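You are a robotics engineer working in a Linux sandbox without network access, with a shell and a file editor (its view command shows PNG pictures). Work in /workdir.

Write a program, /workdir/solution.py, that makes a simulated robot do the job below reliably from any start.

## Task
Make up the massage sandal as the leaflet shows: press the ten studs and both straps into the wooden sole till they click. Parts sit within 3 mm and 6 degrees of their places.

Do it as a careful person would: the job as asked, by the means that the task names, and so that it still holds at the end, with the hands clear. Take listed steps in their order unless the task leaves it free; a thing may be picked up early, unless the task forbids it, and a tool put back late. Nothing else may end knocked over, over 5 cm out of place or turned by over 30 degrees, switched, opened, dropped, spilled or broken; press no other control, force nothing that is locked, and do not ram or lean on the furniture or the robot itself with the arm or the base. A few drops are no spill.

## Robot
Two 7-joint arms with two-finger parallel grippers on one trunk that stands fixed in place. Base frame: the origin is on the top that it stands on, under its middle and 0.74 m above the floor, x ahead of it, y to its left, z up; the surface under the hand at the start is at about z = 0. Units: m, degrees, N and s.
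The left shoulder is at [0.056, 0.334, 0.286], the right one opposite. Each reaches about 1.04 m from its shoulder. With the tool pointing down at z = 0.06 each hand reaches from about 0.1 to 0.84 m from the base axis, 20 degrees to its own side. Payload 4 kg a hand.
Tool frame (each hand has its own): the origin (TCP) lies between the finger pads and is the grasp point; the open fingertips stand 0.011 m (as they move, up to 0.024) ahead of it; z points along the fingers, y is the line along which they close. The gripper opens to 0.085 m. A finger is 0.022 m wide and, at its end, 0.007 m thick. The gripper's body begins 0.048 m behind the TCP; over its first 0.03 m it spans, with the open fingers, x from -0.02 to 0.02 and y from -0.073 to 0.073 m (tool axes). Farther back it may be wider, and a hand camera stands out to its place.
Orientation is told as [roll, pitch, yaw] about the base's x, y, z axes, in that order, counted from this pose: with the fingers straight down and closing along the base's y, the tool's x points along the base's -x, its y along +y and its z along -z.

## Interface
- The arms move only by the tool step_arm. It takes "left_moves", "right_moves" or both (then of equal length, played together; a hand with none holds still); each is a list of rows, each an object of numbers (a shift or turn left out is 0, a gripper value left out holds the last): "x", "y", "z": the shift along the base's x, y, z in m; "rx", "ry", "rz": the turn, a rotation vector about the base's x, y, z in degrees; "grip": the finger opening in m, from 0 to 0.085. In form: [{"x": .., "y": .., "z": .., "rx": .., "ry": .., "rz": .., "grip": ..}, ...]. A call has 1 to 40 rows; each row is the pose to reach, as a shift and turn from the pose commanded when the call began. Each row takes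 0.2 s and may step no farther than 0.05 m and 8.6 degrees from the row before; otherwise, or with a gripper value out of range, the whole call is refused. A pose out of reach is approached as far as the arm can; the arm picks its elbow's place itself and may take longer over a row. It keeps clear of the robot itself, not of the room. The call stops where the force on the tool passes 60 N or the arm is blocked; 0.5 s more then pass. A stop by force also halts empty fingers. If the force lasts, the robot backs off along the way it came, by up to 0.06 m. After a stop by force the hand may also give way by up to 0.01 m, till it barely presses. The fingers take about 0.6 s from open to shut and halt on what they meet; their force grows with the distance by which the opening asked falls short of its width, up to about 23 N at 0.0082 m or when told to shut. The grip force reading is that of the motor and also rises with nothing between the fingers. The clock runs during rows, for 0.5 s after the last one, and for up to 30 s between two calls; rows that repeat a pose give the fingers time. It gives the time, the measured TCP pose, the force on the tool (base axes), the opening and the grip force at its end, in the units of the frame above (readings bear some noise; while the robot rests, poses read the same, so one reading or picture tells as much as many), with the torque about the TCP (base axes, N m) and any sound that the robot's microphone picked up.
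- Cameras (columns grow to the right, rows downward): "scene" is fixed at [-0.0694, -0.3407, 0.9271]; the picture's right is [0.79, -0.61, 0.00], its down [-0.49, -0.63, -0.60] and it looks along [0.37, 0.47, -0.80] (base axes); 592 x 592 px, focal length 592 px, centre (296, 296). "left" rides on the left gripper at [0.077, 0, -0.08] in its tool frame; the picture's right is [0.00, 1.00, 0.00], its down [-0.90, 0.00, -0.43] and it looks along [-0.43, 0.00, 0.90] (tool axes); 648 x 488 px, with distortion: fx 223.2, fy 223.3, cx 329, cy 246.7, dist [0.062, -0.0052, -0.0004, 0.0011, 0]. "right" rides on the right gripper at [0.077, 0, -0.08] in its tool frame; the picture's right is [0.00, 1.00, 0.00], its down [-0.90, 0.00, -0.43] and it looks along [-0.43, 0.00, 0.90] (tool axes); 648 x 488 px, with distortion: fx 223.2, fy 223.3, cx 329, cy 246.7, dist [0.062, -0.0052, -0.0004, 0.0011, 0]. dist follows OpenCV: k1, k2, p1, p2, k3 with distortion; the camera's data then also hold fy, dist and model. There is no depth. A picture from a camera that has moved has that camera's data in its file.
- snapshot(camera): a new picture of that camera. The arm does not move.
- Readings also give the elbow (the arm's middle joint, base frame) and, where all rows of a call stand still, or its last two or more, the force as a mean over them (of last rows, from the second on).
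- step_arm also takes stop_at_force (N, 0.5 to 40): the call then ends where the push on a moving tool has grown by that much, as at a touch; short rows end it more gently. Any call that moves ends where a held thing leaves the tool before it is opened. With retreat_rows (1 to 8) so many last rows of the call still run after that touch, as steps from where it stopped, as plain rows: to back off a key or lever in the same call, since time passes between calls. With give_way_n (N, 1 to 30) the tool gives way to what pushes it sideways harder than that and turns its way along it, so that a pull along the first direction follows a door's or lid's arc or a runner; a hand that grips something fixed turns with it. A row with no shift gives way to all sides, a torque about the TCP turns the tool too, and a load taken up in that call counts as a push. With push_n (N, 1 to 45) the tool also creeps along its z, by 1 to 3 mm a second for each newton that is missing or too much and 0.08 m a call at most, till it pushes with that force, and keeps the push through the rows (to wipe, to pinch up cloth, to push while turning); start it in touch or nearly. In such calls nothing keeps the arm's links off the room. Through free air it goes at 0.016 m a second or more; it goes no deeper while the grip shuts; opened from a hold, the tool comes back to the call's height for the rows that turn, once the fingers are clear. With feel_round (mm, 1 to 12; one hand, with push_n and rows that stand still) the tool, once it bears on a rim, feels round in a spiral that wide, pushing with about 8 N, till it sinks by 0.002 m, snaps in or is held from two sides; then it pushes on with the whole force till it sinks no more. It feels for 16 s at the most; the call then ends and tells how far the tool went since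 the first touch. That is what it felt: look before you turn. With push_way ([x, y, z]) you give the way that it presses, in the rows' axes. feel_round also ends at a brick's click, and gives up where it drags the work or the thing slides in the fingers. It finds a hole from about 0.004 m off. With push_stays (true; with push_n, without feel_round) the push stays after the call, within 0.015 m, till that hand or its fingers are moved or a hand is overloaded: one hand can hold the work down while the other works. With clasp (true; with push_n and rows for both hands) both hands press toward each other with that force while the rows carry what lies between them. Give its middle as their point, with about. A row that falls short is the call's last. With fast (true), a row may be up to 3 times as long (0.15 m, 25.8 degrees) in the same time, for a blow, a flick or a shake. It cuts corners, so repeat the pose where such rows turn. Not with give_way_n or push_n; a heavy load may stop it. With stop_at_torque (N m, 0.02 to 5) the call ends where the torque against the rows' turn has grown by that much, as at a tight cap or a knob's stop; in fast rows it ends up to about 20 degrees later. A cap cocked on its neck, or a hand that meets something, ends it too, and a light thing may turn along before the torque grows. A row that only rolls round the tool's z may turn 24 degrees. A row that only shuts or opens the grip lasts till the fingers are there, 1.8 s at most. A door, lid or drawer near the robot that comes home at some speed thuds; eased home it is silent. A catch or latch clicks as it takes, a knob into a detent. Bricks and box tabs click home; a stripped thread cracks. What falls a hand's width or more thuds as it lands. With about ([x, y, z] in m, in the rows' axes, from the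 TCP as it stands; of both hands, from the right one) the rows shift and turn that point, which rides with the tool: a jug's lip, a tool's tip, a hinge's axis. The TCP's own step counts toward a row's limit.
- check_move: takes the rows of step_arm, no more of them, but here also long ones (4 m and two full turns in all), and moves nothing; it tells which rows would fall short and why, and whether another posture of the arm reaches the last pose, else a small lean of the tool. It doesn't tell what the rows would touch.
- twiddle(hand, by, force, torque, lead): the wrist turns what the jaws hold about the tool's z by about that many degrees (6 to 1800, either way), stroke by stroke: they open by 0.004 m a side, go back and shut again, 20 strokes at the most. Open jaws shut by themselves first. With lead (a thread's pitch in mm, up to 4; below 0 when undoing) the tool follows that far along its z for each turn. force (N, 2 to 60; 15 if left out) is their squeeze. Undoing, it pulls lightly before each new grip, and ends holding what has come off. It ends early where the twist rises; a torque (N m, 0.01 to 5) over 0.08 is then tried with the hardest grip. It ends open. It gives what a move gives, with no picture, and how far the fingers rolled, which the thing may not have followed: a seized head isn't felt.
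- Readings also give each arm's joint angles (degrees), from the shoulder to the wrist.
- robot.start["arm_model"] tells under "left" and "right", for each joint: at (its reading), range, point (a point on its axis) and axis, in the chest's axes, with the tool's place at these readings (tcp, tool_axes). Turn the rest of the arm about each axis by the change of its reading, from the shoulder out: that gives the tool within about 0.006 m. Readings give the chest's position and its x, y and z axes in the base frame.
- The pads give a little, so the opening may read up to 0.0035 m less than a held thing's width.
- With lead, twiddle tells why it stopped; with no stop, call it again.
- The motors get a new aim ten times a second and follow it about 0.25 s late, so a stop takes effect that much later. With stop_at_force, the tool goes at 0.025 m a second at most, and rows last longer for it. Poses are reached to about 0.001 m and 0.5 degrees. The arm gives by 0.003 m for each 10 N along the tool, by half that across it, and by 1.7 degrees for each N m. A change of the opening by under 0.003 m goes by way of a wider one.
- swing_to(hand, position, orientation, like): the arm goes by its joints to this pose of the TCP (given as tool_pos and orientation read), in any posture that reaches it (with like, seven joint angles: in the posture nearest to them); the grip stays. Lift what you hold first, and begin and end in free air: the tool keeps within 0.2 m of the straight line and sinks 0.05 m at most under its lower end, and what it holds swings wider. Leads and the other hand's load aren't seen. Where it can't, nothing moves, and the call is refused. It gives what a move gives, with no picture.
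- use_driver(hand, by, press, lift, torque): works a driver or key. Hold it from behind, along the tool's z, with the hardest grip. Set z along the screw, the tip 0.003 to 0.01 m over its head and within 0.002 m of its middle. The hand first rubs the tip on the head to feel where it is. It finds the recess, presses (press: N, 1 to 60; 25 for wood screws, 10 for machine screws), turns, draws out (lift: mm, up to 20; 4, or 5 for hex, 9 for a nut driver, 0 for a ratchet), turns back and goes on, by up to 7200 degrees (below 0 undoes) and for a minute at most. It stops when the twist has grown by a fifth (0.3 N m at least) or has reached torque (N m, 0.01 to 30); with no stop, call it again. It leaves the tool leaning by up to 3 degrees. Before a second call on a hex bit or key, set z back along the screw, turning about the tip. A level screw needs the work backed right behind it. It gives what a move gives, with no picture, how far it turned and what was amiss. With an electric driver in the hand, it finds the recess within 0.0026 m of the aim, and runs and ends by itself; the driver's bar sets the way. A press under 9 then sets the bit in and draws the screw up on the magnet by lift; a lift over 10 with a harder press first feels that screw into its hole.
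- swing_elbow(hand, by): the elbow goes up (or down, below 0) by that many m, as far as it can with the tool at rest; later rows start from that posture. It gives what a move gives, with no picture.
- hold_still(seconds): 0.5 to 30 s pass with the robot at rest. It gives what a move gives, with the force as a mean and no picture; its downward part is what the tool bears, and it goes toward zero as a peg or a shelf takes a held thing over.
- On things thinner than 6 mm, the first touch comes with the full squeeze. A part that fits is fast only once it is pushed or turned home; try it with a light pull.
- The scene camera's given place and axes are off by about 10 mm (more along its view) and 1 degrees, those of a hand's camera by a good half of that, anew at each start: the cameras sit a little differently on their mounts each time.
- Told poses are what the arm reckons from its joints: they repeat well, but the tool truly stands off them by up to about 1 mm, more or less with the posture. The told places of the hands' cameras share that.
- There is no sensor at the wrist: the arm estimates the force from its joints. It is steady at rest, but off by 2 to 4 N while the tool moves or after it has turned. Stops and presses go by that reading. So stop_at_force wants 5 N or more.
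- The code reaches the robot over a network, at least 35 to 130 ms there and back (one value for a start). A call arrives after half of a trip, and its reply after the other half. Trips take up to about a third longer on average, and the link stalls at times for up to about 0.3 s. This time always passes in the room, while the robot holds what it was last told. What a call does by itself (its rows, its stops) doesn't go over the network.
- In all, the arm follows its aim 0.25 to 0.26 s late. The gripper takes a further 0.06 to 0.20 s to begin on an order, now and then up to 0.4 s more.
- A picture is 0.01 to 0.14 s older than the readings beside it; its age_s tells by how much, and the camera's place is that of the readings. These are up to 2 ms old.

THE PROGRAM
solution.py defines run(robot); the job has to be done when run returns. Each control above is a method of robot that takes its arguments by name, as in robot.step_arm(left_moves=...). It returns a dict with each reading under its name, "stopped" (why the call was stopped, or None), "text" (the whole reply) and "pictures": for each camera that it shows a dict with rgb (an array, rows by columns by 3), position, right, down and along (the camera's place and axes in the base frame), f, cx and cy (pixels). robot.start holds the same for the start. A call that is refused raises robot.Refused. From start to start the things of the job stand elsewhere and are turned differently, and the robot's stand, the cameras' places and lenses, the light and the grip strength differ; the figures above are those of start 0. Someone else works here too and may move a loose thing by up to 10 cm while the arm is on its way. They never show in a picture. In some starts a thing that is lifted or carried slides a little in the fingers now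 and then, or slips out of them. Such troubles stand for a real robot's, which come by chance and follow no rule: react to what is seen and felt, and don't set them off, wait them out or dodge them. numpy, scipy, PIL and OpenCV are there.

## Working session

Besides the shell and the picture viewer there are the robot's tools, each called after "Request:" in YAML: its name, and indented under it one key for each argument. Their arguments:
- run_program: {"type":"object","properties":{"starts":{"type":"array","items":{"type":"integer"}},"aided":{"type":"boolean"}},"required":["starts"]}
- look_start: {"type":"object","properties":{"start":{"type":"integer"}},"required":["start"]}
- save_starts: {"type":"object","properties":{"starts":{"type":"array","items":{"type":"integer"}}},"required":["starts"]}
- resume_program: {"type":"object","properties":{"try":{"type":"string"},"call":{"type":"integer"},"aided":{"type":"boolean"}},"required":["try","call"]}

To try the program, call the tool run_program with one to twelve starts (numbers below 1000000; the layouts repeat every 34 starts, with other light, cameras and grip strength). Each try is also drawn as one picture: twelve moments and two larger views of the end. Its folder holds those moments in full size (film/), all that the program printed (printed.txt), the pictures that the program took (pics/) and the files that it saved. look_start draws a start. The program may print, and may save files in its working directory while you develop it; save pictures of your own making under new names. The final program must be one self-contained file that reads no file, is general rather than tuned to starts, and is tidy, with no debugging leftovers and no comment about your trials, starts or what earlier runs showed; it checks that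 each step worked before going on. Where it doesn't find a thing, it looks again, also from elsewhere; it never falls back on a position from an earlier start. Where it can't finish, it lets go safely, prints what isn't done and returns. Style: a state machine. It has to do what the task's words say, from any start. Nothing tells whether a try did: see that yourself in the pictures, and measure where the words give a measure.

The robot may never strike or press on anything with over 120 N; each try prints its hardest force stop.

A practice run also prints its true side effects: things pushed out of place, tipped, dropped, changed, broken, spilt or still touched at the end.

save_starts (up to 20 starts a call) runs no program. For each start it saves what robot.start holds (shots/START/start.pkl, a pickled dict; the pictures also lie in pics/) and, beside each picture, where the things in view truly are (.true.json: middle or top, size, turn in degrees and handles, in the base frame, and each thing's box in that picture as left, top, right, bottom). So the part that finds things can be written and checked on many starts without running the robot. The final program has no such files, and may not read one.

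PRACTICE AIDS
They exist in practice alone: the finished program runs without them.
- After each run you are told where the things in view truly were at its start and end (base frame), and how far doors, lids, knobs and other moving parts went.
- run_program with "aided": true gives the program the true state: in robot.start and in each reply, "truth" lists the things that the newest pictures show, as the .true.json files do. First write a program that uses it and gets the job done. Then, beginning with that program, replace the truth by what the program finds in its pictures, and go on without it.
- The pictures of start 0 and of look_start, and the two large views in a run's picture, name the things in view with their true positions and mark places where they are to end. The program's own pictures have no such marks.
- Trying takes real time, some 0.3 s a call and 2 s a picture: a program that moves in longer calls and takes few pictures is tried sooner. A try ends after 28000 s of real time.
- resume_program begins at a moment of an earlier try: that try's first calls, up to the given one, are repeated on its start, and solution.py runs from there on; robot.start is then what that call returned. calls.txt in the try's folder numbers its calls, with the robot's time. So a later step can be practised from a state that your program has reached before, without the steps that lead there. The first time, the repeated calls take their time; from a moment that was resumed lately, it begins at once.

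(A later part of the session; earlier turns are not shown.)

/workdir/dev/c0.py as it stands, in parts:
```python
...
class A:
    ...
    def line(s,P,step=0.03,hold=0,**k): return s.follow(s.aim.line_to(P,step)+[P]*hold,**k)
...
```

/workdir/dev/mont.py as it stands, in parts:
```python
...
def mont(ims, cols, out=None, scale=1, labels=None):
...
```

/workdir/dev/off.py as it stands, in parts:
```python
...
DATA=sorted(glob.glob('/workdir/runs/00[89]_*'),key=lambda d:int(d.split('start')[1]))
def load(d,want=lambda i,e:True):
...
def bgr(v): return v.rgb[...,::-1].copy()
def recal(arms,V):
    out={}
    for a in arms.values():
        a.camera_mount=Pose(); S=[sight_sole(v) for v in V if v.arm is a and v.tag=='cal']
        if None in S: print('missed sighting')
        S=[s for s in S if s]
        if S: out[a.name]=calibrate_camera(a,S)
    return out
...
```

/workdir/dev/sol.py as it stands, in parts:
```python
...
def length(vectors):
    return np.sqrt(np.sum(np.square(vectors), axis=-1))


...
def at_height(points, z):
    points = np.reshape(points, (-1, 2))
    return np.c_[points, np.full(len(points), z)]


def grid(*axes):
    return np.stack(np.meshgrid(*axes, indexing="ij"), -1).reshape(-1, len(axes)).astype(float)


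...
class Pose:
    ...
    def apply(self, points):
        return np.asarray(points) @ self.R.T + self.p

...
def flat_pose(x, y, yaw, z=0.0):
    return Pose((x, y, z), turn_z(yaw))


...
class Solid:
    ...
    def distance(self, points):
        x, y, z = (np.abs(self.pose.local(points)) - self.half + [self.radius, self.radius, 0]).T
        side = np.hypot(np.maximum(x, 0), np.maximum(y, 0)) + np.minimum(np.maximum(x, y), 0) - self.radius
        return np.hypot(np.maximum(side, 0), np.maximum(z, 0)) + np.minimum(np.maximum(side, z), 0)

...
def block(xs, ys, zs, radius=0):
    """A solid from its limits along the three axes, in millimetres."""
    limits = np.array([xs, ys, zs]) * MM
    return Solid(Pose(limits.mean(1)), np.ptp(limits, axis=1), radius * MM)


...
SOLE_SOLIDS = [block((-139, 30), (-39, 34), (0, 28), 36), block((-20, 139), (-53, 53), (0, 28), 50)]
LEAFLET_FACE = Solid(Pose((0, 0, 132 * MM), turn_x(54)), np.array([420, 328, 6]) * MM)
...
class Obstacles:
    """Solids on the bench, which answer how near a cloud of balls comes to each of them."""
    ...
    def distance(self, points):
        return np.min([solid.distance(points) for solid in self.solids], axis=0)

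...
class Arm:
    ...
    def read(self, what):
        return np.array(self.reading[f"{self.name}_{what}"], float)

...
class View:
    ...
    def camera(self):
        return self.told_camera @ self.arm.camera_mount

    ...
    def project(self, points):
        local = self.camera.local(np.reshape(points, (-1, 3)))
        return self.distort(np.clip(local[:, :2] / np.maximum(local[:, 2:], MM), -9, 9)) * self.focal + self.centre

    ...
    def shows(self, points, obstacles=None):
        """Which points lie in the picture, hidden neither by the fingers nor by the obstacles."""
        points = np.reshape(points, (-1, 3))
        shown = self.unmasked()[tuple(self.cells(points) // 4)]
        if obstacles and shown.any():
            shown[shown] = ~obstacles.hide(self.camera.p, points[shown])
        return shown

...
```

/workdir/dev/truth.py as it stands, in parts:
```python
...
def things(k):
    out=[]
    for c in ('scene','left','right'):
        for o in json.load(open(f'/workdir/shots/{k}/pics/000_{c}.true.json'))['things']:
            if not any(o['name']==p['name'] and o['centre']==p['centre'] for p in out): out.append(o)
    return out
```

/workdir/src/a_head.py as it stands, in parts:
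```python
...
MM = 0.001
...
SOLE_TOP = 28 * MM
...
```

```bash
cd /workdir && cat src/g_plan.py; for f in build.sh tw.py logger.py e6.py off.py par.sh truth.py mont.py; do echo "#### $f"; cat dev/$f; done; echo; cat /tmp/t9.py
```

```text
# ------------------------------------------------------------------------------------ where to look from

CAMERA_ON_TOOL = np.array([77, 0, -80]) * MM
SURVEY_STOPS = {
    "left": [(0.17, 0.60, 290), (0.42, 0.50, 180), (0.20, 0.09, 250), (0.40, 0.24, 180), (0.28, 0.58, 130)],
    "right": [(0.42, -0.20, 180), (0.40, 0.02, 180), (0.21, 0.07, -10), (0.20, -0.10, -100), (0.30, -0.40, 60)],
}
CALIBRATION_STOPS = [(30, 0, 0.2), (130, 0, 0.13), (230, 0, 0.13), (80, 25, 0.12)]


def viewpoint(arm, part, obstacles, earlier):
    """A pose from which the hand's camera sees the part close, aslant and not as in the earlier views. Or None."""
    here, options = arm.joints_for(arm.aim), []
    for yaw, aside, height in product(range(0, 360, 30), (-0.9, -0.5, 0, 0.5, 0.9), (0.15, 0.19, 0.25, 0.33)):
        turn = turn_z(yaw) @ FINGERS_DOWN
        sight = turn @ [-0.25, aside, 1]
        pose = Pose(part.middle - sight * height - turn @ CAMERA_ON_TOOL, turn)
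        repeats = sum(ramp(angle_between(sight, part.middle - view.camera.p), 65, 0) for view in earlier)
        way = length(arm.joints_for(pose) - here)
        options.append((arm.strain(pose) + 15 * height - 2 * abs(aside) + 4 * repeats + way / 250, pose))
    best, chosen = np.inf, None
    for cost, pose in sorted(options, key=lambda option: option[0]):
        if cost >= best:
            break
        if obstacles.gaps(*arm.balls(pose, arm.gap)).min() > 20 * MM:
            eye, outline = pose.apply(CAMERA_ON_TOOL), part.outline
            cost += 8 * obstacles.hide(eye, outline + 0.02 * (eye - outline)).mean()
            if cost < best:
                best, chosen = cost, pose
    return chosen


# ------------------------------------------------------------------------------------ how to take and where to put

HOVER = 50 * MM
Grasp = namedtuple("Grasp", "tool width opening cost")  # the tool's pose is in the part's frame
Plan = namedtuple("Plan", "cost arm grasp pick place inserts")


def pinch(point, spin, tilt, aside, depth, width, cost):
    """The grasp that has a point of the part so far aside of the pads' middle line and behind their tips (mm)."""
    turn = turn_z(spin) @ turn_y(tilt) @ FINGERS_DOWN
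    on_pad = np.array([aside * MM, 0, tip_reach(width) - depth * MM])
    return Grasp(Pose(np.array(point) * MM - turn @ on_pad, turn), width, width + 13 * MM, cost)


@lru_cache(maxsize=None)
def grasps_of(kind):
    """The grasps of a kind of part by their use: to carry it upright, to raise it from its side, or just to shift it."""
    shape, sides = SHAPES[kind], (1, -1)
    if shape.is_stud:
        def head(tilt, aside, cost):
            return pinch((0, 0, 16), 0, tilt, aside, 2.5 + np.cos(np.radians(tilt)) ** 4, shape.width, cost)

        upright = [head(0, 0, 0)] + [head(side * tilt, -side * aside, cost) for side in sides
                                     for tilt, aside, cost in ((0, 5, 1), (15, 5, 1.5), (30, 7, 2.5), (40, 7, 3.5))]
        raising = [head(side * tilt, side * 7, cost) for side in sides for tilt, cost in ((35, 1), (28, 1), (43, 3))]
        shifting = [head(side * tilt, side * aside, 1) for side in sides
                    for tilt, aside in ((70, 5), (90, 0), (90, 6), (90, -6), (110, -5), (140, -7), (150, -7), (180, 0))]
    else:
        foot, edge, top, thick = shape.span / 2 / MM, shape.width / 2 / MM, shape.height / MM, 8 * MM
        upright = [pinch((0, 0, top - 2), 0, tilt, 0, 13, shape.width, abs(tilt) / 12) for tilt in (0, 15, -15, 30, -30, 45, -45)]
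        raising = [pinch((end * foot, edge - 9, 18), side * 90, side * 45, side * 11, 0, thick, 1)
                   for end, side in product(sides, sides)]
        shifting = [pinch((end * foot, edge - inset, 13), side * 90, side * tilt, 0, 4, thick, 1)
                    for end, side in product(sides, sides) for tilt, inset in ((90, 2), (135, 3))]
    return {"upright": upright, "raising": raising, "shifting": shifting}


def tool_poses(part, grasp):
    """All the tool's poses that give this grasp, the part being symmetric."""
    round_about = part.shape.is_stud and not 25 < part.tilt < 155
    return [part.pose @ Pose(R=turn_z(spin)) @ grasp.tool for spin in range(0, 360, 15 if round_about else 180)]


class Planner:
    """Chooses arm, grasp and place for a part's next move. Poses that have failed before count as worse."""
    STAGE_COST = 6

    def __init__(self, scene, part, failures):
        self.scene, self.part, self.failures = scene, part, failures
        self.obstacles = scene.obstacles(scene.parts(but=part))

    def pose_cost(self, arm, pose, gap, limit=np.inf):
        """What it costs to come straight down to this pose with the fingers so far open."""
        cost = arm.strain(pose) + (angle_between(pose.R[:, 2], -UP) / 50) ** 2
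        cost += sum(4 for failed_arm, failed in self.failures
                    if failed_arm is arm and length(failed.p - pose.p) < 30 * MM and length(failed.turn_to(pose)) < 35)
        if cost >= limit:
            return np.inf
        hover = pose.shifted(UP * HOVER)
        gaps = self.obstacles.gaps(*arm.balls(pose, gap))
        cost += 3 * np.square(ramp(gaps, 10 * MM, 0)).sum() + arm.strain(hover) / 2
        cost += length(arm.joints_for(hover) - arm.joints_for(arm.aim)) / 400
        if cost >= limit or gaps.min() < MM or self.obstacles.gaps(*arm.balls(hover, gap)).min() < 3 * MM:
            return np.inf
        return cost

    def best_pose(self, arm, poses, gap, limit=np.inf):
        cost, best = np.inf, None
        for pose in sorted(poses, key=arm.strain):
            trial = self.pose_cost(arm, pose, gap, min(cost, limit))
            if trial < cost:
                cost, best = trial, pose
        return cost, best

    def free_spots(self):
        """A few roomy spots on the mat, each with a cost."""
        floor = at_height(BENCH, 10 * MM)
        room = np.minimum(self.obstacles.distance(floor), ndimage.distance_transform_edt(self.scene.mat).ravel() * CELL)
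        for solid in self.scene.tall:
            room[np.all((BENCH > solid.corners.min(0)[:2]) & (BENCH < solid.corners.max(0)[:2]), axis=1)] = 0
        room -= self.part.shape.span / 2
        from_base = np.min([length(BENCH - arm.shoulder[:2]) for arm in self.scene.arms], axis=0)
        costs = 3 * ramp(room, 0.09, 0.025) + 2 * length(floor - self.part.middle) + 2 * ramp(from_base, 0.32, 0.22)
        costs[room < 0.025] = np.inf
        spots = []
        while len(spots) < 10 and np.isfinite(costs.min()):
            spots.append((costs.min(), BENCH[costs.argmin()]))
            costs[length(BENCH - spots[-1][1]) < 0.08] = np.inf
        return spots

    def best_stopover(self, arm, grasp, rest, spots, limit=np.inf):
        """The best pose of the tool to leave the part resting so on the mat, where it can be taken on from."""
        cost, best = np.inf, None
        for (spot_cost, spot), yaw in product(spots, range(0, 360, 30)):
            part = Part.resting(self.part.kind, spot, turn_z(yaw) @ rest)
            lies = 45 < part.tilt < 135
            trial, pose = self.best_pose(arm, tool_poses(part, grasp)[:1 + lies], grasp.opening, min(cost, limit) - spot_cost)
            if pose and lies:
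                trial += min(self.best_pose(arm, tool_poses(part, onward), onward.opening)[0]
                             for onward in grasps_of(part.kind)["raising"])
            if trial + spot_cost < min(cost, limit):
                cost, best = trial + spot_cost, pose
        return cost, best

    def plan(self, step, arm_in_use, may_insert=True):
        """Into the sole if that can be done well, else onto the mat as nearly upright as can be. Or None."""
        grasps, rests = grasps_of(self.part.kind), self.part.shape.rests
        stages = [(None, grasps["upright"] if may_insert else []), (rests[0], grasps["upright"] + grasps["raising"]),
                  (rests[-2], grasps["shifting"]), (rests[-1], grasps["shifting"])]
        best, spots = Plan(np.inf, *[None] * 5), None
        for stage, (rest, choices) in enumerate(stages):
            for grasp, arm in product(sorted(choices, key=lambda grasp: grasp.cost), self.scene.arms):
                cost = stage * self.STAGE_COST + grasp.cost + 0.5 * (arm is not arm_in_use)
                if cost >= best.cost:
                    continue
                pick_cost, pick = self.best_pose(arm, tool_poses(self.part, grasp), grasp.opening, best.cost - cost)
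                if not pick:
                    continue
                limit = best.cost - cost - pick_cost
                if rest is None:
                    place_cost, place = self.best_pose(arm, tool_poses(self.scene.seated(step), grasp), grasp.opening, limit)
                else:
                    spots = spots or self.free_spots()
                    place_cost, place = self.best_stopover(arm, grasp, rest, spots, limit)
                if place:
                    best = Plan(cost + pick_cost + place_cost, arm, grasp, pick, place, rest is None)
        return best if best.arm else None
#### build.sh
#!/bin/bash
# usage: build.sh [extra files...]  -> dev/sol.py (pure) and solution.py (pure + extras)
cd /workdir; cat src/*.py > dev/sol.py; cat src/*.py "$@" > solution.py; python -m py_compile solution.py; rm -rf __pycache__
#### tw.py

def true_part(o):
    kind=o['name'].split()[0]; sh=SHAPES[kind]
    if sh.is_stud: R=turn_z(o['yaw'])@turn_y(o['tilt'])
    else: R=turn_z(o['yaw']-90)@turn_x(o['tilt'])
    return Part(kind,Pose(np.array(o['centre'])-R[:,2]*sh.height/2,R))
def true_solids(T):
    S=list(MAST_SOLIDS)+placed(SHOULDER_SOLIDS,Pose((0.06,0.33,0)))+placed(SHOULDER_SOLIDS,Pose((0.06,-0.33,0)))
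    for o in T:
        P=flat_pose(*o['centre'][:2],o['yaw']); n=o['name']
        if 'leaflet' in n: S+=placed(LEAFLET_SOLIDS,P)
        elif 'wooden' in n: S+=placed(SOLE_SOLIDS,P)
        elif 'stud' in n or 'strap' in n: pass
        else: S.append(Solid(Pose(o['centre'],P.R),o['size']))
    return S
def merge_truth(T,new):
    for o in new or []:
        T[:]=[p for p in T if not (p['name']==o['name'] and length(np.subtract(p['centre'],o['centre']))<0.025)]+[o]
#### logger.py


# ==== dev logging
import pickle, traceback
LOG=open('log.txt','w'); PICS=[]; TAG=['']; TRUTH=[]; CLOCK=[0]
def log(*a): print('%6.1f'%CLOCK[0],*a,file=LOG,flush=True)
def r1(x): return np.round(np.asarray(x,float),1).tolist()
class Spy:
    def __init__(s,r):
        s._r=r; s.start=r.start; s.Refused=r.Refused; s.n=0; merge_truth(TRUTH,r.start.get('truth'))
        PICS.append(dict(tag='start',read={k:x for k,x in r.start.items() if k!='pictures'}))
    def __getattr__(s,name):
        def f(**k):
            s.n+=1
            try: r=getattr(s._r,name)(**k)
            except s.Refused as e: log('REFUSED',name,str(e)[:200]); s.n-=1; raise
            CLOCK[0]=r.get('clock',CLOCK[0])
            if name=='snapshot':
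                merge_truth(TRUTH,r.get('truth'))
                PICS.append(dict(tag=TAG[0],call=s.n,cam=k['camera'],pic=r['pictures'][k['camera']],truth=r.get('truth')))
            return r
        return f
_follow,_look=Arm.follow,Arm.look
def follow(s,poses,grip=None,**k):
    _follow(s,poses,grip,**k); l=s.reading
    ex=[x[:130] for x in l['text'].split('\n') if not x.startswith(('left_','right_','chest','clock')) and 'joints allow' not in x]
    log('  #%d'%s.robot.n,s.name[0],len(poses),r1(poses[-1].p*1000),'err',r1((s.pose.p-poses[-1].p)*1000),r1(length(poses[-1].turn_to(s.pose))),'F',r1(s.read('force')),'gap',r1(s.gap*1000),'j3',round(s.read('joint angles')[2]),k or '',ex or '')
def look(s):
    v=_look(s); PICS[-1]['read']={k:x for k,x in s.reading.items() if k not in ('pictures','truth')}; PICS[-1]['mount']=(s.camera_mount.p,s.camera_mount.R); v.index=len(PICS)-1; v.truth=PICS[-1]['truth']
    log('  pic',v.index,s.name,TAG[0]); return v
Arm.follow,Arm.look=follow,look
def run(robot):
    try: main(Spy(robot))
    except Exception: log(traceback.format_exc()); print(traceback.format_exc()[-600:])
    finally: pickle.dump(PICS,open('log.pkl','wb'))
#### e6.py
def main(robot):
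    arms=[Arm(robot,'left'),Arm(robot,'right')]
    for a in arms: a.move(Pose([*a.aim.p[:2],0.35],a.aim.R))
    for a in arms: a.swing_to(a.parking)
    def parts(): return [true_part(o) for o in TRUTH if 'stud' in o['name'] or 'strap' in o['name']]
    def obst(a,skip=None): return Obstacles(true_solids(TRUTH)+[s for p in parts() if skip is None or length(p.middle-skip.middle)>0.01 for s in p.solids]+[s for b in arms if b is not a for s in b.solids()])
    for a in arms:
        TAG[0]='survey'
        for x,y,yaw in SURVEY_STOPS[a.name]:
            a.travel(pointing_down((x,y,HIGH),yaw),obst(a)); a.look()
        a.travel(a.parking,obst(a))
    for a in arms:
        TAG[0]='cal'; o=[o for o in TRUTH if 'wooden' in o['name']][0]; c=np.array(o['centre']); S=[]
        for dy,pt,z in CALIBRATION_STOPS:
            try:
                a.travel(Pose((*c[:2],z),turn_z(heading(c-a.shoulder)+a.side*dy)@turn_y(pt)@FINGERS_DOWN),obst(a)); S.append(sight_sole(a.look()))
            except Setback as e: log('SETBACK',e)
        S=[s for s in S if s]
        if S:
            sole,miss=calibrate_camera(a,S); log('cal',[len(s.holes) for s in S],miss,r1(a.camera_mount.p*1000),r1(sole.p*1000),c)
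        P=[p for p in parts() if (p.middle[1]>0.05)==(a.name=='left')]; P.sort(key=lambda p:(p.shape.is_stud and p.tilt<1 and p.floor<0.002))
        for p in P[:4]:
            TAG[0]='close %s %.3f %.3f'%(p.kind,*p.middle[:2]); V=[]
            for i in range(2):
                ob=obst(a,p); g=viewpoint(a,p,ob,V)
                try:
                    if g: a.travel(g,obst(a)); V.append(a.look())
                except Setback as e: log('SETBACK',e)
        a.travel(a.parking,obst(a))
#### off.py
import sys,glob,pickle,time,os
sys.path.insert(0,'/workdir/dev')
exec(compile(''.join(open(f).read() for f in sorted(glob.glob('/workdir/src/*.py'))),'/workdir/dev/sol.py','exec'))
open('/workdir/dev/sol.py','w').write(''.join(open(f).read() for f in sorted(glob.glob('/workdir/src/*.py'))))
exec(open('/workdir/dev/tw.py').read())
from mont import mont
from truth import things
np.set_printoptions(precision=2,suppress=True,linewidth=170)
def r1(x): return np.round(np.asarray(x,float),1).tolist()
DATA=sorted(glob.glob('/workdir/runs/00[89]_*'),key=lambda d:int(d.split('start')[1]))
def load(d,want=lambda i,e:True):
    L=pickle.load(open(d+'/log.pkl','rb'))
    class R: start=L[0]['read']
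    arms={n:Arm(R,n) for n in ('left','right')}; V=[]; T=[]; merge_truth(T,R.start.get('truth'))
    for i,e in enumerate(L):
        if 'pic' not in e or 'read' not in e: continue
        a=arms[e['cam']]; a.reading=e['read']; a.camera_mount=Pose(*e['mount']); merge_truth(T,e['truth'])
        if want(i,e):
            v=View(e['pic'],a); v.tag=e['tag']; v.truth=e['truth']; v.index=i; v.tool=a.pose; v.call=e['call']; V.append(v)
    for a in arms.values(): a.aim=a.parking
    return arms,V,T
PAL=dict(red=(0,0,255),blue=(255,80,0),yellow=(0,255,255),black=(255,0,255),brown=(0,110,255),mat=(0,70,0),wood=(90,120,120),white=(200,200,200))
def labels(v): return np.clip(sum(v.colours[k][...,None]*np.array(c,np.float32) for k,c in PAL.items()),0,255).astype(np.uint8)
def crop(im,uv,r,s):
    return cv2.warpAffine(im,np.array([[s,0,(r-uv[0])*s],[0,s,(r-uv[1])*s]],float),(int(2*r*s),int(2*r*s)),flags=cv2.INTER_LINEAR)
def draw(im,v,part,uv,r,s,col=(255,255,255)):
    m=np.zeros(im.shape[:2],np.uint8)
    for h in part.shape.hulls: cv2.fillConvexPoly(m,cv2.convexHull(np.round((v.project(part.pose.apply(h))-uv+r)*s).astype(np.int32)),1)
    cv2.drawContours(im,cv2.findContours(m,cv2.RETR_LIST,cv2.CHAIN_APPROX_NONE)[0],-1,col,1); return im
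def tparts(T): return [true_part(o) for o in T if 'stud' in o['name'] or 'strap' in o['name']]
def target(v,T):
    _,k,x,y=v.tag.split(); return min([p for p in tparts(T) if p.kind==k],key=lambda p:length(p.middle[:2]-[float(x),float(y)]))
def bgr(v): return v.rgb[...,::-1].copy()
def recal(arms,V):
    out={}
    for a in arms.values():
        a.camera_mount=Pose(); S=[sight_sole(v) for v in V if v.arm is a and v.tag=='cal']
        if None in S: print('missed sighting')
        S=[s for s in S if s]
        if S: out[a.name]=calibrate_camera(a,S)
    return out
def fill(v,hulls):
    m=np.zeros(v.rgb.shape[:2],np.uint8)
    for h in hulls: cv2.fillConvexPoly(m,cv2.convexHull(np.round(v.project(h)).astype(np.int32)),1)
    return m
def best_sole(V):
    S=[s for s in map(sight_sole,V) if s]; return min(S,key=lambda s:length(s.view.camera.p-s.sole.p)).sole
def true_scene(k):
    class R: start=pickle.load(open(f'/workdir/shots/{k}/start.pkl','rb'))
    arms=[Arm(R,'left'),Arm(R,'right')]
    for a in arms: a.aim=a.parking
    T=things(k); sc=Scene.__new__(Scene); sc.arms=arms; sc.fitted=set()
    o=[o for o in T if 'wooden' in o['name']][0]; sc.sole=flat_pose(*o['centre'][:2],o['yaw'])
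    sc.tall=true_solids([o for o in T if 'shoe' in o['name'] or 'leaf' in o['name']]); sc.boards=[BOARD.placed(flat_pose(*o['centre'][:2],o['yaw'])) for o in T if 'board' in o['name']]
    sc.mat=((BENCH[:,1]>-0.44)&(BENCH[:,1]<0.76)&(BENCH[:,0]>0.008)&(BENCH[:,0]<0.7)).reshape(BENCH_SHAPE); sc.loose=[]
    for o in T:
        if 'stud' in o['name'] and o['tilt']>20: o=dict(o,yaw=o['yaw']+90)
        if 'stud' in o['name'] or 'strap' in o['name']: sc.loose.append(true_part(o))
    return sc
def lean(p): return round(angle_between(p.R[:,2],-UP))
def pdesc(pl): return pl and '%s c%.1f a%d lean %d>%d %s'%(pl.arm.name[0],pl.cost,lean(pl.grasp.tool),lean(pl.pick),lean(pl.place),'IN' if pl.inserts else np.round(pl.place.p[:2],2))
#### par.sh
#!/bin/bash
export OMP_NUM_THREADS=1 OPENBLAS_NUM_THREADS=1; f=$1; shift; python $f 0 "$@" > /tmp/o0 2>&1 & python $f 1 "$@" >/tmp/o1 2>&1; wait; cat /tmp/o0 /tmp/o1
#### truth.py
import json
def things(k):
    out=[]
    for c in ('scene','left','right'):
        for o in json.load(open(f'/workdir/shots/{k}/pics/000_{c}.true.json'))['things']:
            if not any(o['name']==p['name'] and o['centre']==p['centre'] for p in out): out.append(o)
    return out
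#### mont.py
import sys, cv2, numpy as np
def mont(ims, cols, out=None, scale=1, labels=None):
    ims=[cv2.imread(i) if isinstance(i,str) else i for i in ims]
    if scale!=1: ims=[cv2.resize(i,None,fx=scale,fy=scale,interpolation=cv2.INTER_CUBIC if scale>1 else cv2.INTER_AREA) for i in ims]
    h=max(i.shape[0] for i in ims); w=max(i.shape[1] for i in ims)
    rows=(len(ims)+cols-1)//cols
    M=np.zeros((rows*h,cols*w,3),np.uint8)
    for k,i in enumerate(ims):
        if i.ndim==2: i=cv2.cvtColor(i,cv2.COLOR_GRAY2BGR)
        r,c=divmod(k,cols); M[r*h:r*h+i.shape[0],c*w:c*w+i.shape[1]]=i
        if labels is not None: cv2.putText(M,str(labels[k]),(c*w+3,r*h+14),0,0.5,(0,255,255),1)
    if out: cv2.imwrite(out,M)
    return M

exec(open('/workdir/dev/off.py').read())
for k in range(int(sys.argv[1]),34,2):
    sc=true_scene(k); arm=sc.arms[0]; t0=time.time(); out=[]
    for step,(kind,_) in enumerate(LEAFLET_STEPS):
        c=[p for p in sc.loose if p.kind==kind]
        if c:
            p=c[0]; o=[]; t=time.time(); name='%s t%d'%(kind,round(p.tilt))
            for it in range(4):
                pl=Planner(sc,p,[]).plan(step,arm); o.append(pdesc(pl)); sc.loose.remove(p)
                if not pl or pl.inserts: break
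                p=Part(kind,pl.place@pl.grasp.tool.inverse()); sc.loose.append(p); arm=pl.arm
            if len(o)>1 or not pl or lean(pl.grasp.tool) or pl.cost>6: out.append((name,o,'%.1fs'%(time.time()-t)))
        sc.fitted.add(step)
    for o in out: print(k,*o)
```

View /workdir/start0/pics/000_scene.png

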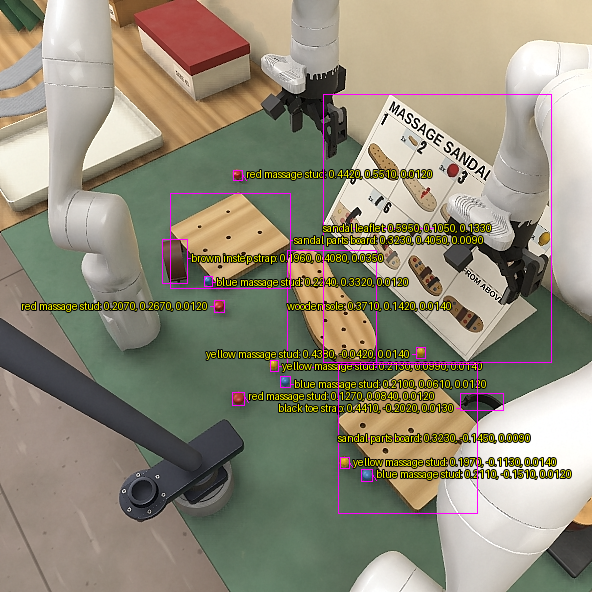

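```bash
cd /workdir && cat > /tmp/u1.py <<'E'
exec(open('/workdir/dev/off.py').read())
ims=[]
for d in DATA[:8:3]:
    arms,V,T=load(d,lambda i,e:e['tag']=='cal'); out=recal(arms,V)
    v=[v for v in V if v.arm.name=='right'][0]; sole=out['right'][0]
    xs,ys=np.arange(-150,150,0.25),np.arange(65,-65,-0.25)
    P=grid(ys,xs)[:,::-1]*MM; uv=v.project(sole.apply(at_height(P,SOLE_TOP))).astype(np.float32).reshape(len(ys),len(xs),2)
    im=cv2.remap(bgr(v),uv[...,0],uv[...,1],cv2.INTER_CUBIC)
    dist=Obstacles(SOLE_SOLIDS).distance(at_height(P,0.014)).reshape(len(ys),-1)
    im[np.abs(dist)<0.00015]=(0,0,255)
    for x in range(-140,141,20): cv2.line(im,(int((x+150)*4),0),(int((x+150)*4),520),(255,255,255),1); cv2.putText(im,str(x),(int((x+150)*4)+2,12),0,0.4,(0,255,255))
    for y in range(-60,61,20): cv2.line(im,(0,int((65-y)*4)),(1200,int((65-y)*4)),(255,255,255),1); cv2.putText(im,str(y),(2,int((65-y)*4)),0,0.4,(0,255,255))
    ims.append(im)
mont(ims[:2],1,'v/u1.png')
E
python /tmp/u1.py; ls v | tail -50; python - <<'E'
import sys; sys.path.insert(0,'/workdir/dev')
from truth import things
for o in things(4): print(o)
E
```

```text
a.png
b.png
sc0.png
sc1.png
sc2.png
u1.png
{'name': 'wooden sole', 'centre': [0.279, 0.149, 0.014], 'size': [0.277, 0.105, 0.028], 'yaw': -94.0, 'tilt': 0, 'foot_top_z': [0.0, 0.028], 'box': [219, 306, 297, 382]}
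{'name': 'red massage stud', 'centre': [0.439, -0.279, 0.012], 'size': [0.02, 0.02, 0.024], 'yaw': 44.0, 'tilt': 0, 'foot_top_z': [0.0, 0.024], 'box': [314, 236, 322, 246]}
{'name': 'blue massage stud', 'centre': [0.174, -0.089, 0.012], 'size': [0.016, 0.016, 0.025], 'yaw': 80.0, 'tilt': 0, 'foot_top_z': [0.0, 0.025], 'box': [373, 298, 380, 309]}
{'name': 'yellow massage stud', 'centre': [0.347, 0.541, 0.014], 'size': [0.014, 0.014, 0.028], 'yaw': -94.0, 'tilt': 0, 'foot_top_z': [0.0, 0.028], 'box': [96, 433, 106, 447]}
{'name': 'yellow massage stud', 'centre': [0.143, -0.019, 0.014], 'size': [0.014, 0.014, 0.028], 'yaw': -107.0, 'tilt': 0, 'foot_top_z': [0.0, 0.028], 'box': [371, 316, 378, 328]}
{'name': 'red massage stud', 'centre': [0.198, 0.522, 0.012], 'size': [0.02, 0.02, 0.024], 'yaw': 54.0, 'tilt': 0, 'foot_top_z': [0.0, 0.024], 'box': [171, 461, 185, 476]}
{'name': 'yellow massage stud', 'centre': [0.103, -0.007, 0.014], 'size': [0.014, 0.014, 0.028], 'yaw': -159.0, 'tilt': 0, 'foot_top_z': [0.0, 0.028], 'box': [385, 324, 393, 337]}
{'name': 'blue massage stud', 'centre': [0.135, 0.052, 0.012], 'size': [0.016, 0.016, 0.025], 'yaw': 122.0, 'tilt': 0, 'foot_top_z': [0.0, 0.025], 'box': [356, 333, 365, 346]}
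{'name': 'brown instep strap', 'centre': [0.14, 0.361, 0.035], 'size': [0.036, 0.081, 0.07], 'yaw': 177.0, 'tilt': 0, 'foot_top_z': [0.0, 0.07], 'box': [245, 391, 291, 443]}
{'name': 'black toe strap', 'centre': [0.135, -0.236, 0.028], 'size': [0.026, 0.095, 0.055], 'yaw': -164.0, 'tilt': 0, 'foot_top_z': [0.0, 0.055], 'box': [413, 260, 432, 293]}
{'name': 'upturned shoe', 'centre': [0.428, -0.38, 0.08], 'size': [0.13, 0.26, 0.159], 'yaw': -90.0, 'tilt': 0, 'foot_top_z': [0.0, 0.159], 'box': [306, 165, 398, 252]}
{'name': 'sandal parts board', 'centre': [0.273, 0.405, 0.009], 'size': [0.19, 0.18, 0.018], 'yaw': -90.0, 'tilt': 0, 'foot_top_z': [0.0, 0.018], 'box': [114, 366, 257, 468]}
{'name': 'sandal parts board', 'centre': [0.273, -0.145, 0.009], 'size': [0.19, 0.18, 0.018], 'yaw': -90.0, 'tilt': 0, 'foot_top_z': [0.0, 0.018], 'box': [342, 254, 403, 314]}
{'name': 'sandal leaflet', 'centre': [0.551, 0.083, 0.133], 'size': [0.42, 0.193, 0.265], 'yaw': -85.0, 'tilt': 0, 'foot_top_z': [0.0, 0.265], 'box': [90, 148, 271, 353]}
```

View /workdir/v/u1.png

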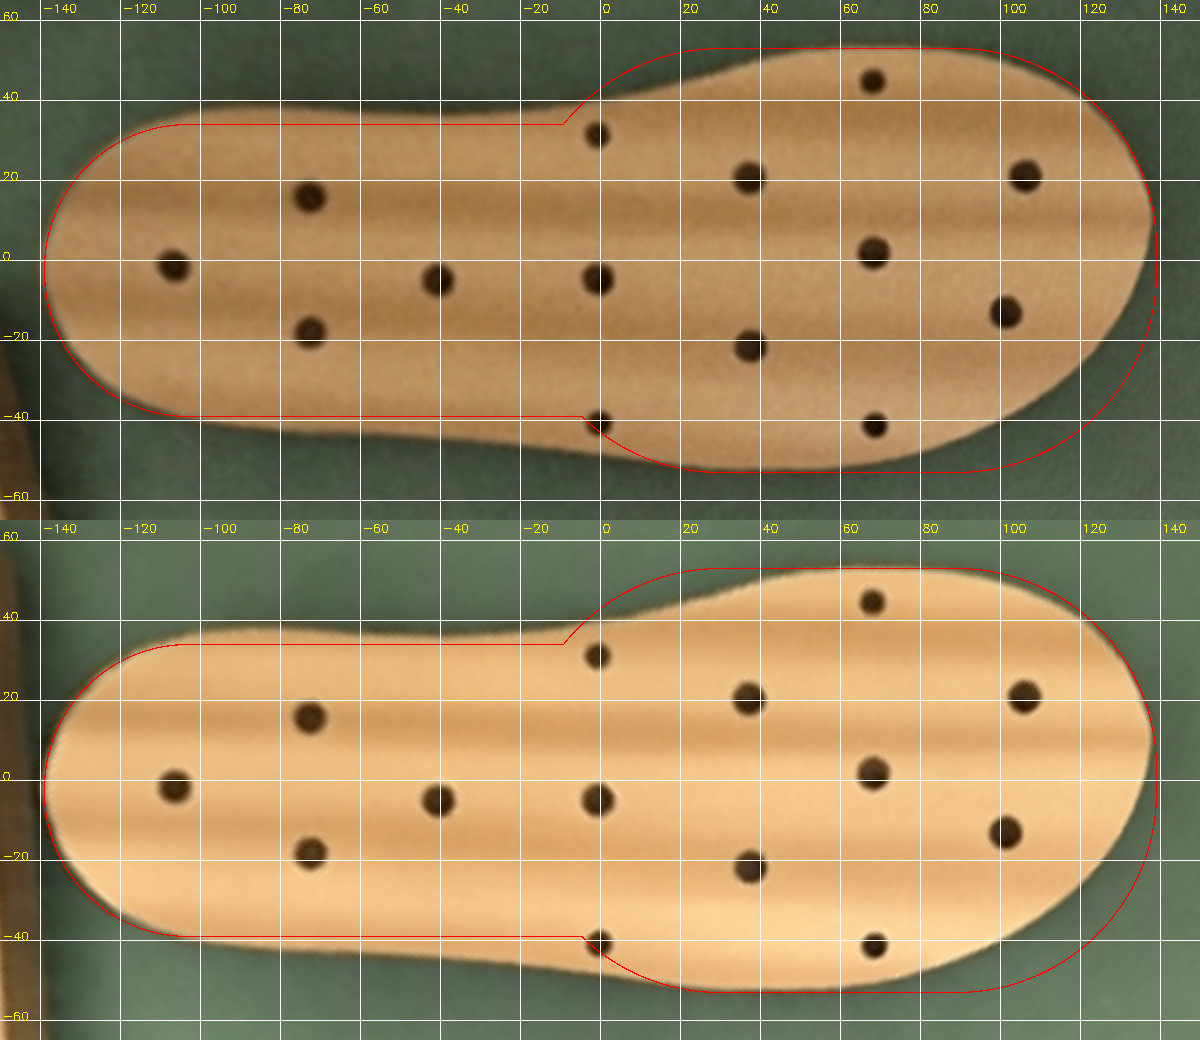

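```bash
cd /workdir && cat > /tmp/u2.py <<'E'
exec(open('/workdir/dev/off.py').read())
O=np.array([(-138.5,-2),(-130,20),(-120,29),(-100,37),(-80,38),(-60,37),(-40,36.5),(-20,37.5),(0,40),(20,44.5),(40,50),(60,53),(80,52.5),(100,49),(120,39.5),(132,26),(138,8),(134,-6),(120,-25),(100,-40),(80,-48),(60,-51),(40,-52),(20,-51),(0,-49),(-20,-47),(-40,-45),(-60,-43.5),(-80,-42.5),(-100,-40.5),(-120,-32),(-132,-20)])*MM
def S(x): return [block((x[i],x[i+1]),(x[i+2],x[i+3]),(-500,500),(x[i+3]-x[i+2])/2) for i in range(0,len(x),4)]
x0=[-139,20,-41,38, -70,115,-51,36, 10,125,-48,53, 50,138,-28,48]
f=least_squares(lambda x:np.r_[Obstacles(S(x)).distance(at_height(O,0))/MM,0.03*(x-x0)],x0)
x=np.round(f.x);print(x.reshape(-1,4),Obstacles(S(x)).distance(at_height(O,0))/MM)
E
python /tmp/u2.py
cat > /tmp/u3.py <<'E'
exec(open('/workdir/dev/off.py').read())
ims=[]
for d in DATA[:12]:
    arms,V,T=load(d,lambda i,e:e['tag']=='survey')
    o=[o for o in T if 'leaf' in o['name']][0]; P=flat_pose(*o['centre'][:2],o['yaw'])@LEAFLET_FACE.pose
    xs,ys=np.arange(-210,210,1.),np.arange(164,-164,-1.)
    pts=P.apply(at_height(grid(ys,xs)[:,::-1]*MM,0.003))
    v=max(V,key=lambda v:v.shows(pts[::50]).mean()-0.5*length(v.camera.p-P.p))
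    uv=v.project(pts).astype(np.float32).reshape(len(ys),len(xs),2)
    ims.append(cv2.remap(bgr(v),uv[...,0],uv[...,1],cv2.INTER_CUBIC))
mont(ims,4,'v/u3.png',labels=[d.split('start')[1] for d in DATA])
E
python /tmp/u3.py
```

```text
[[-137.   20.  -42.   37.]
 [ -63.  111.  -50.   39.]
 [  -2.  127.  -45.   52.]
 [  50.  137.  -33.   49.]] [ 1.5   0.03 -0.79  0.08  1.    0.   -0.5  -1.47  1.    0.32 -1.55  1.    0.52  0.19 -1.4  -0.75  1.   -0.5  -0.2   0.02  0.09  1.    2.    1.   -1.   -2.97  0.47  1.5
  0.5  -1.42 -2.4  -0.82]
```

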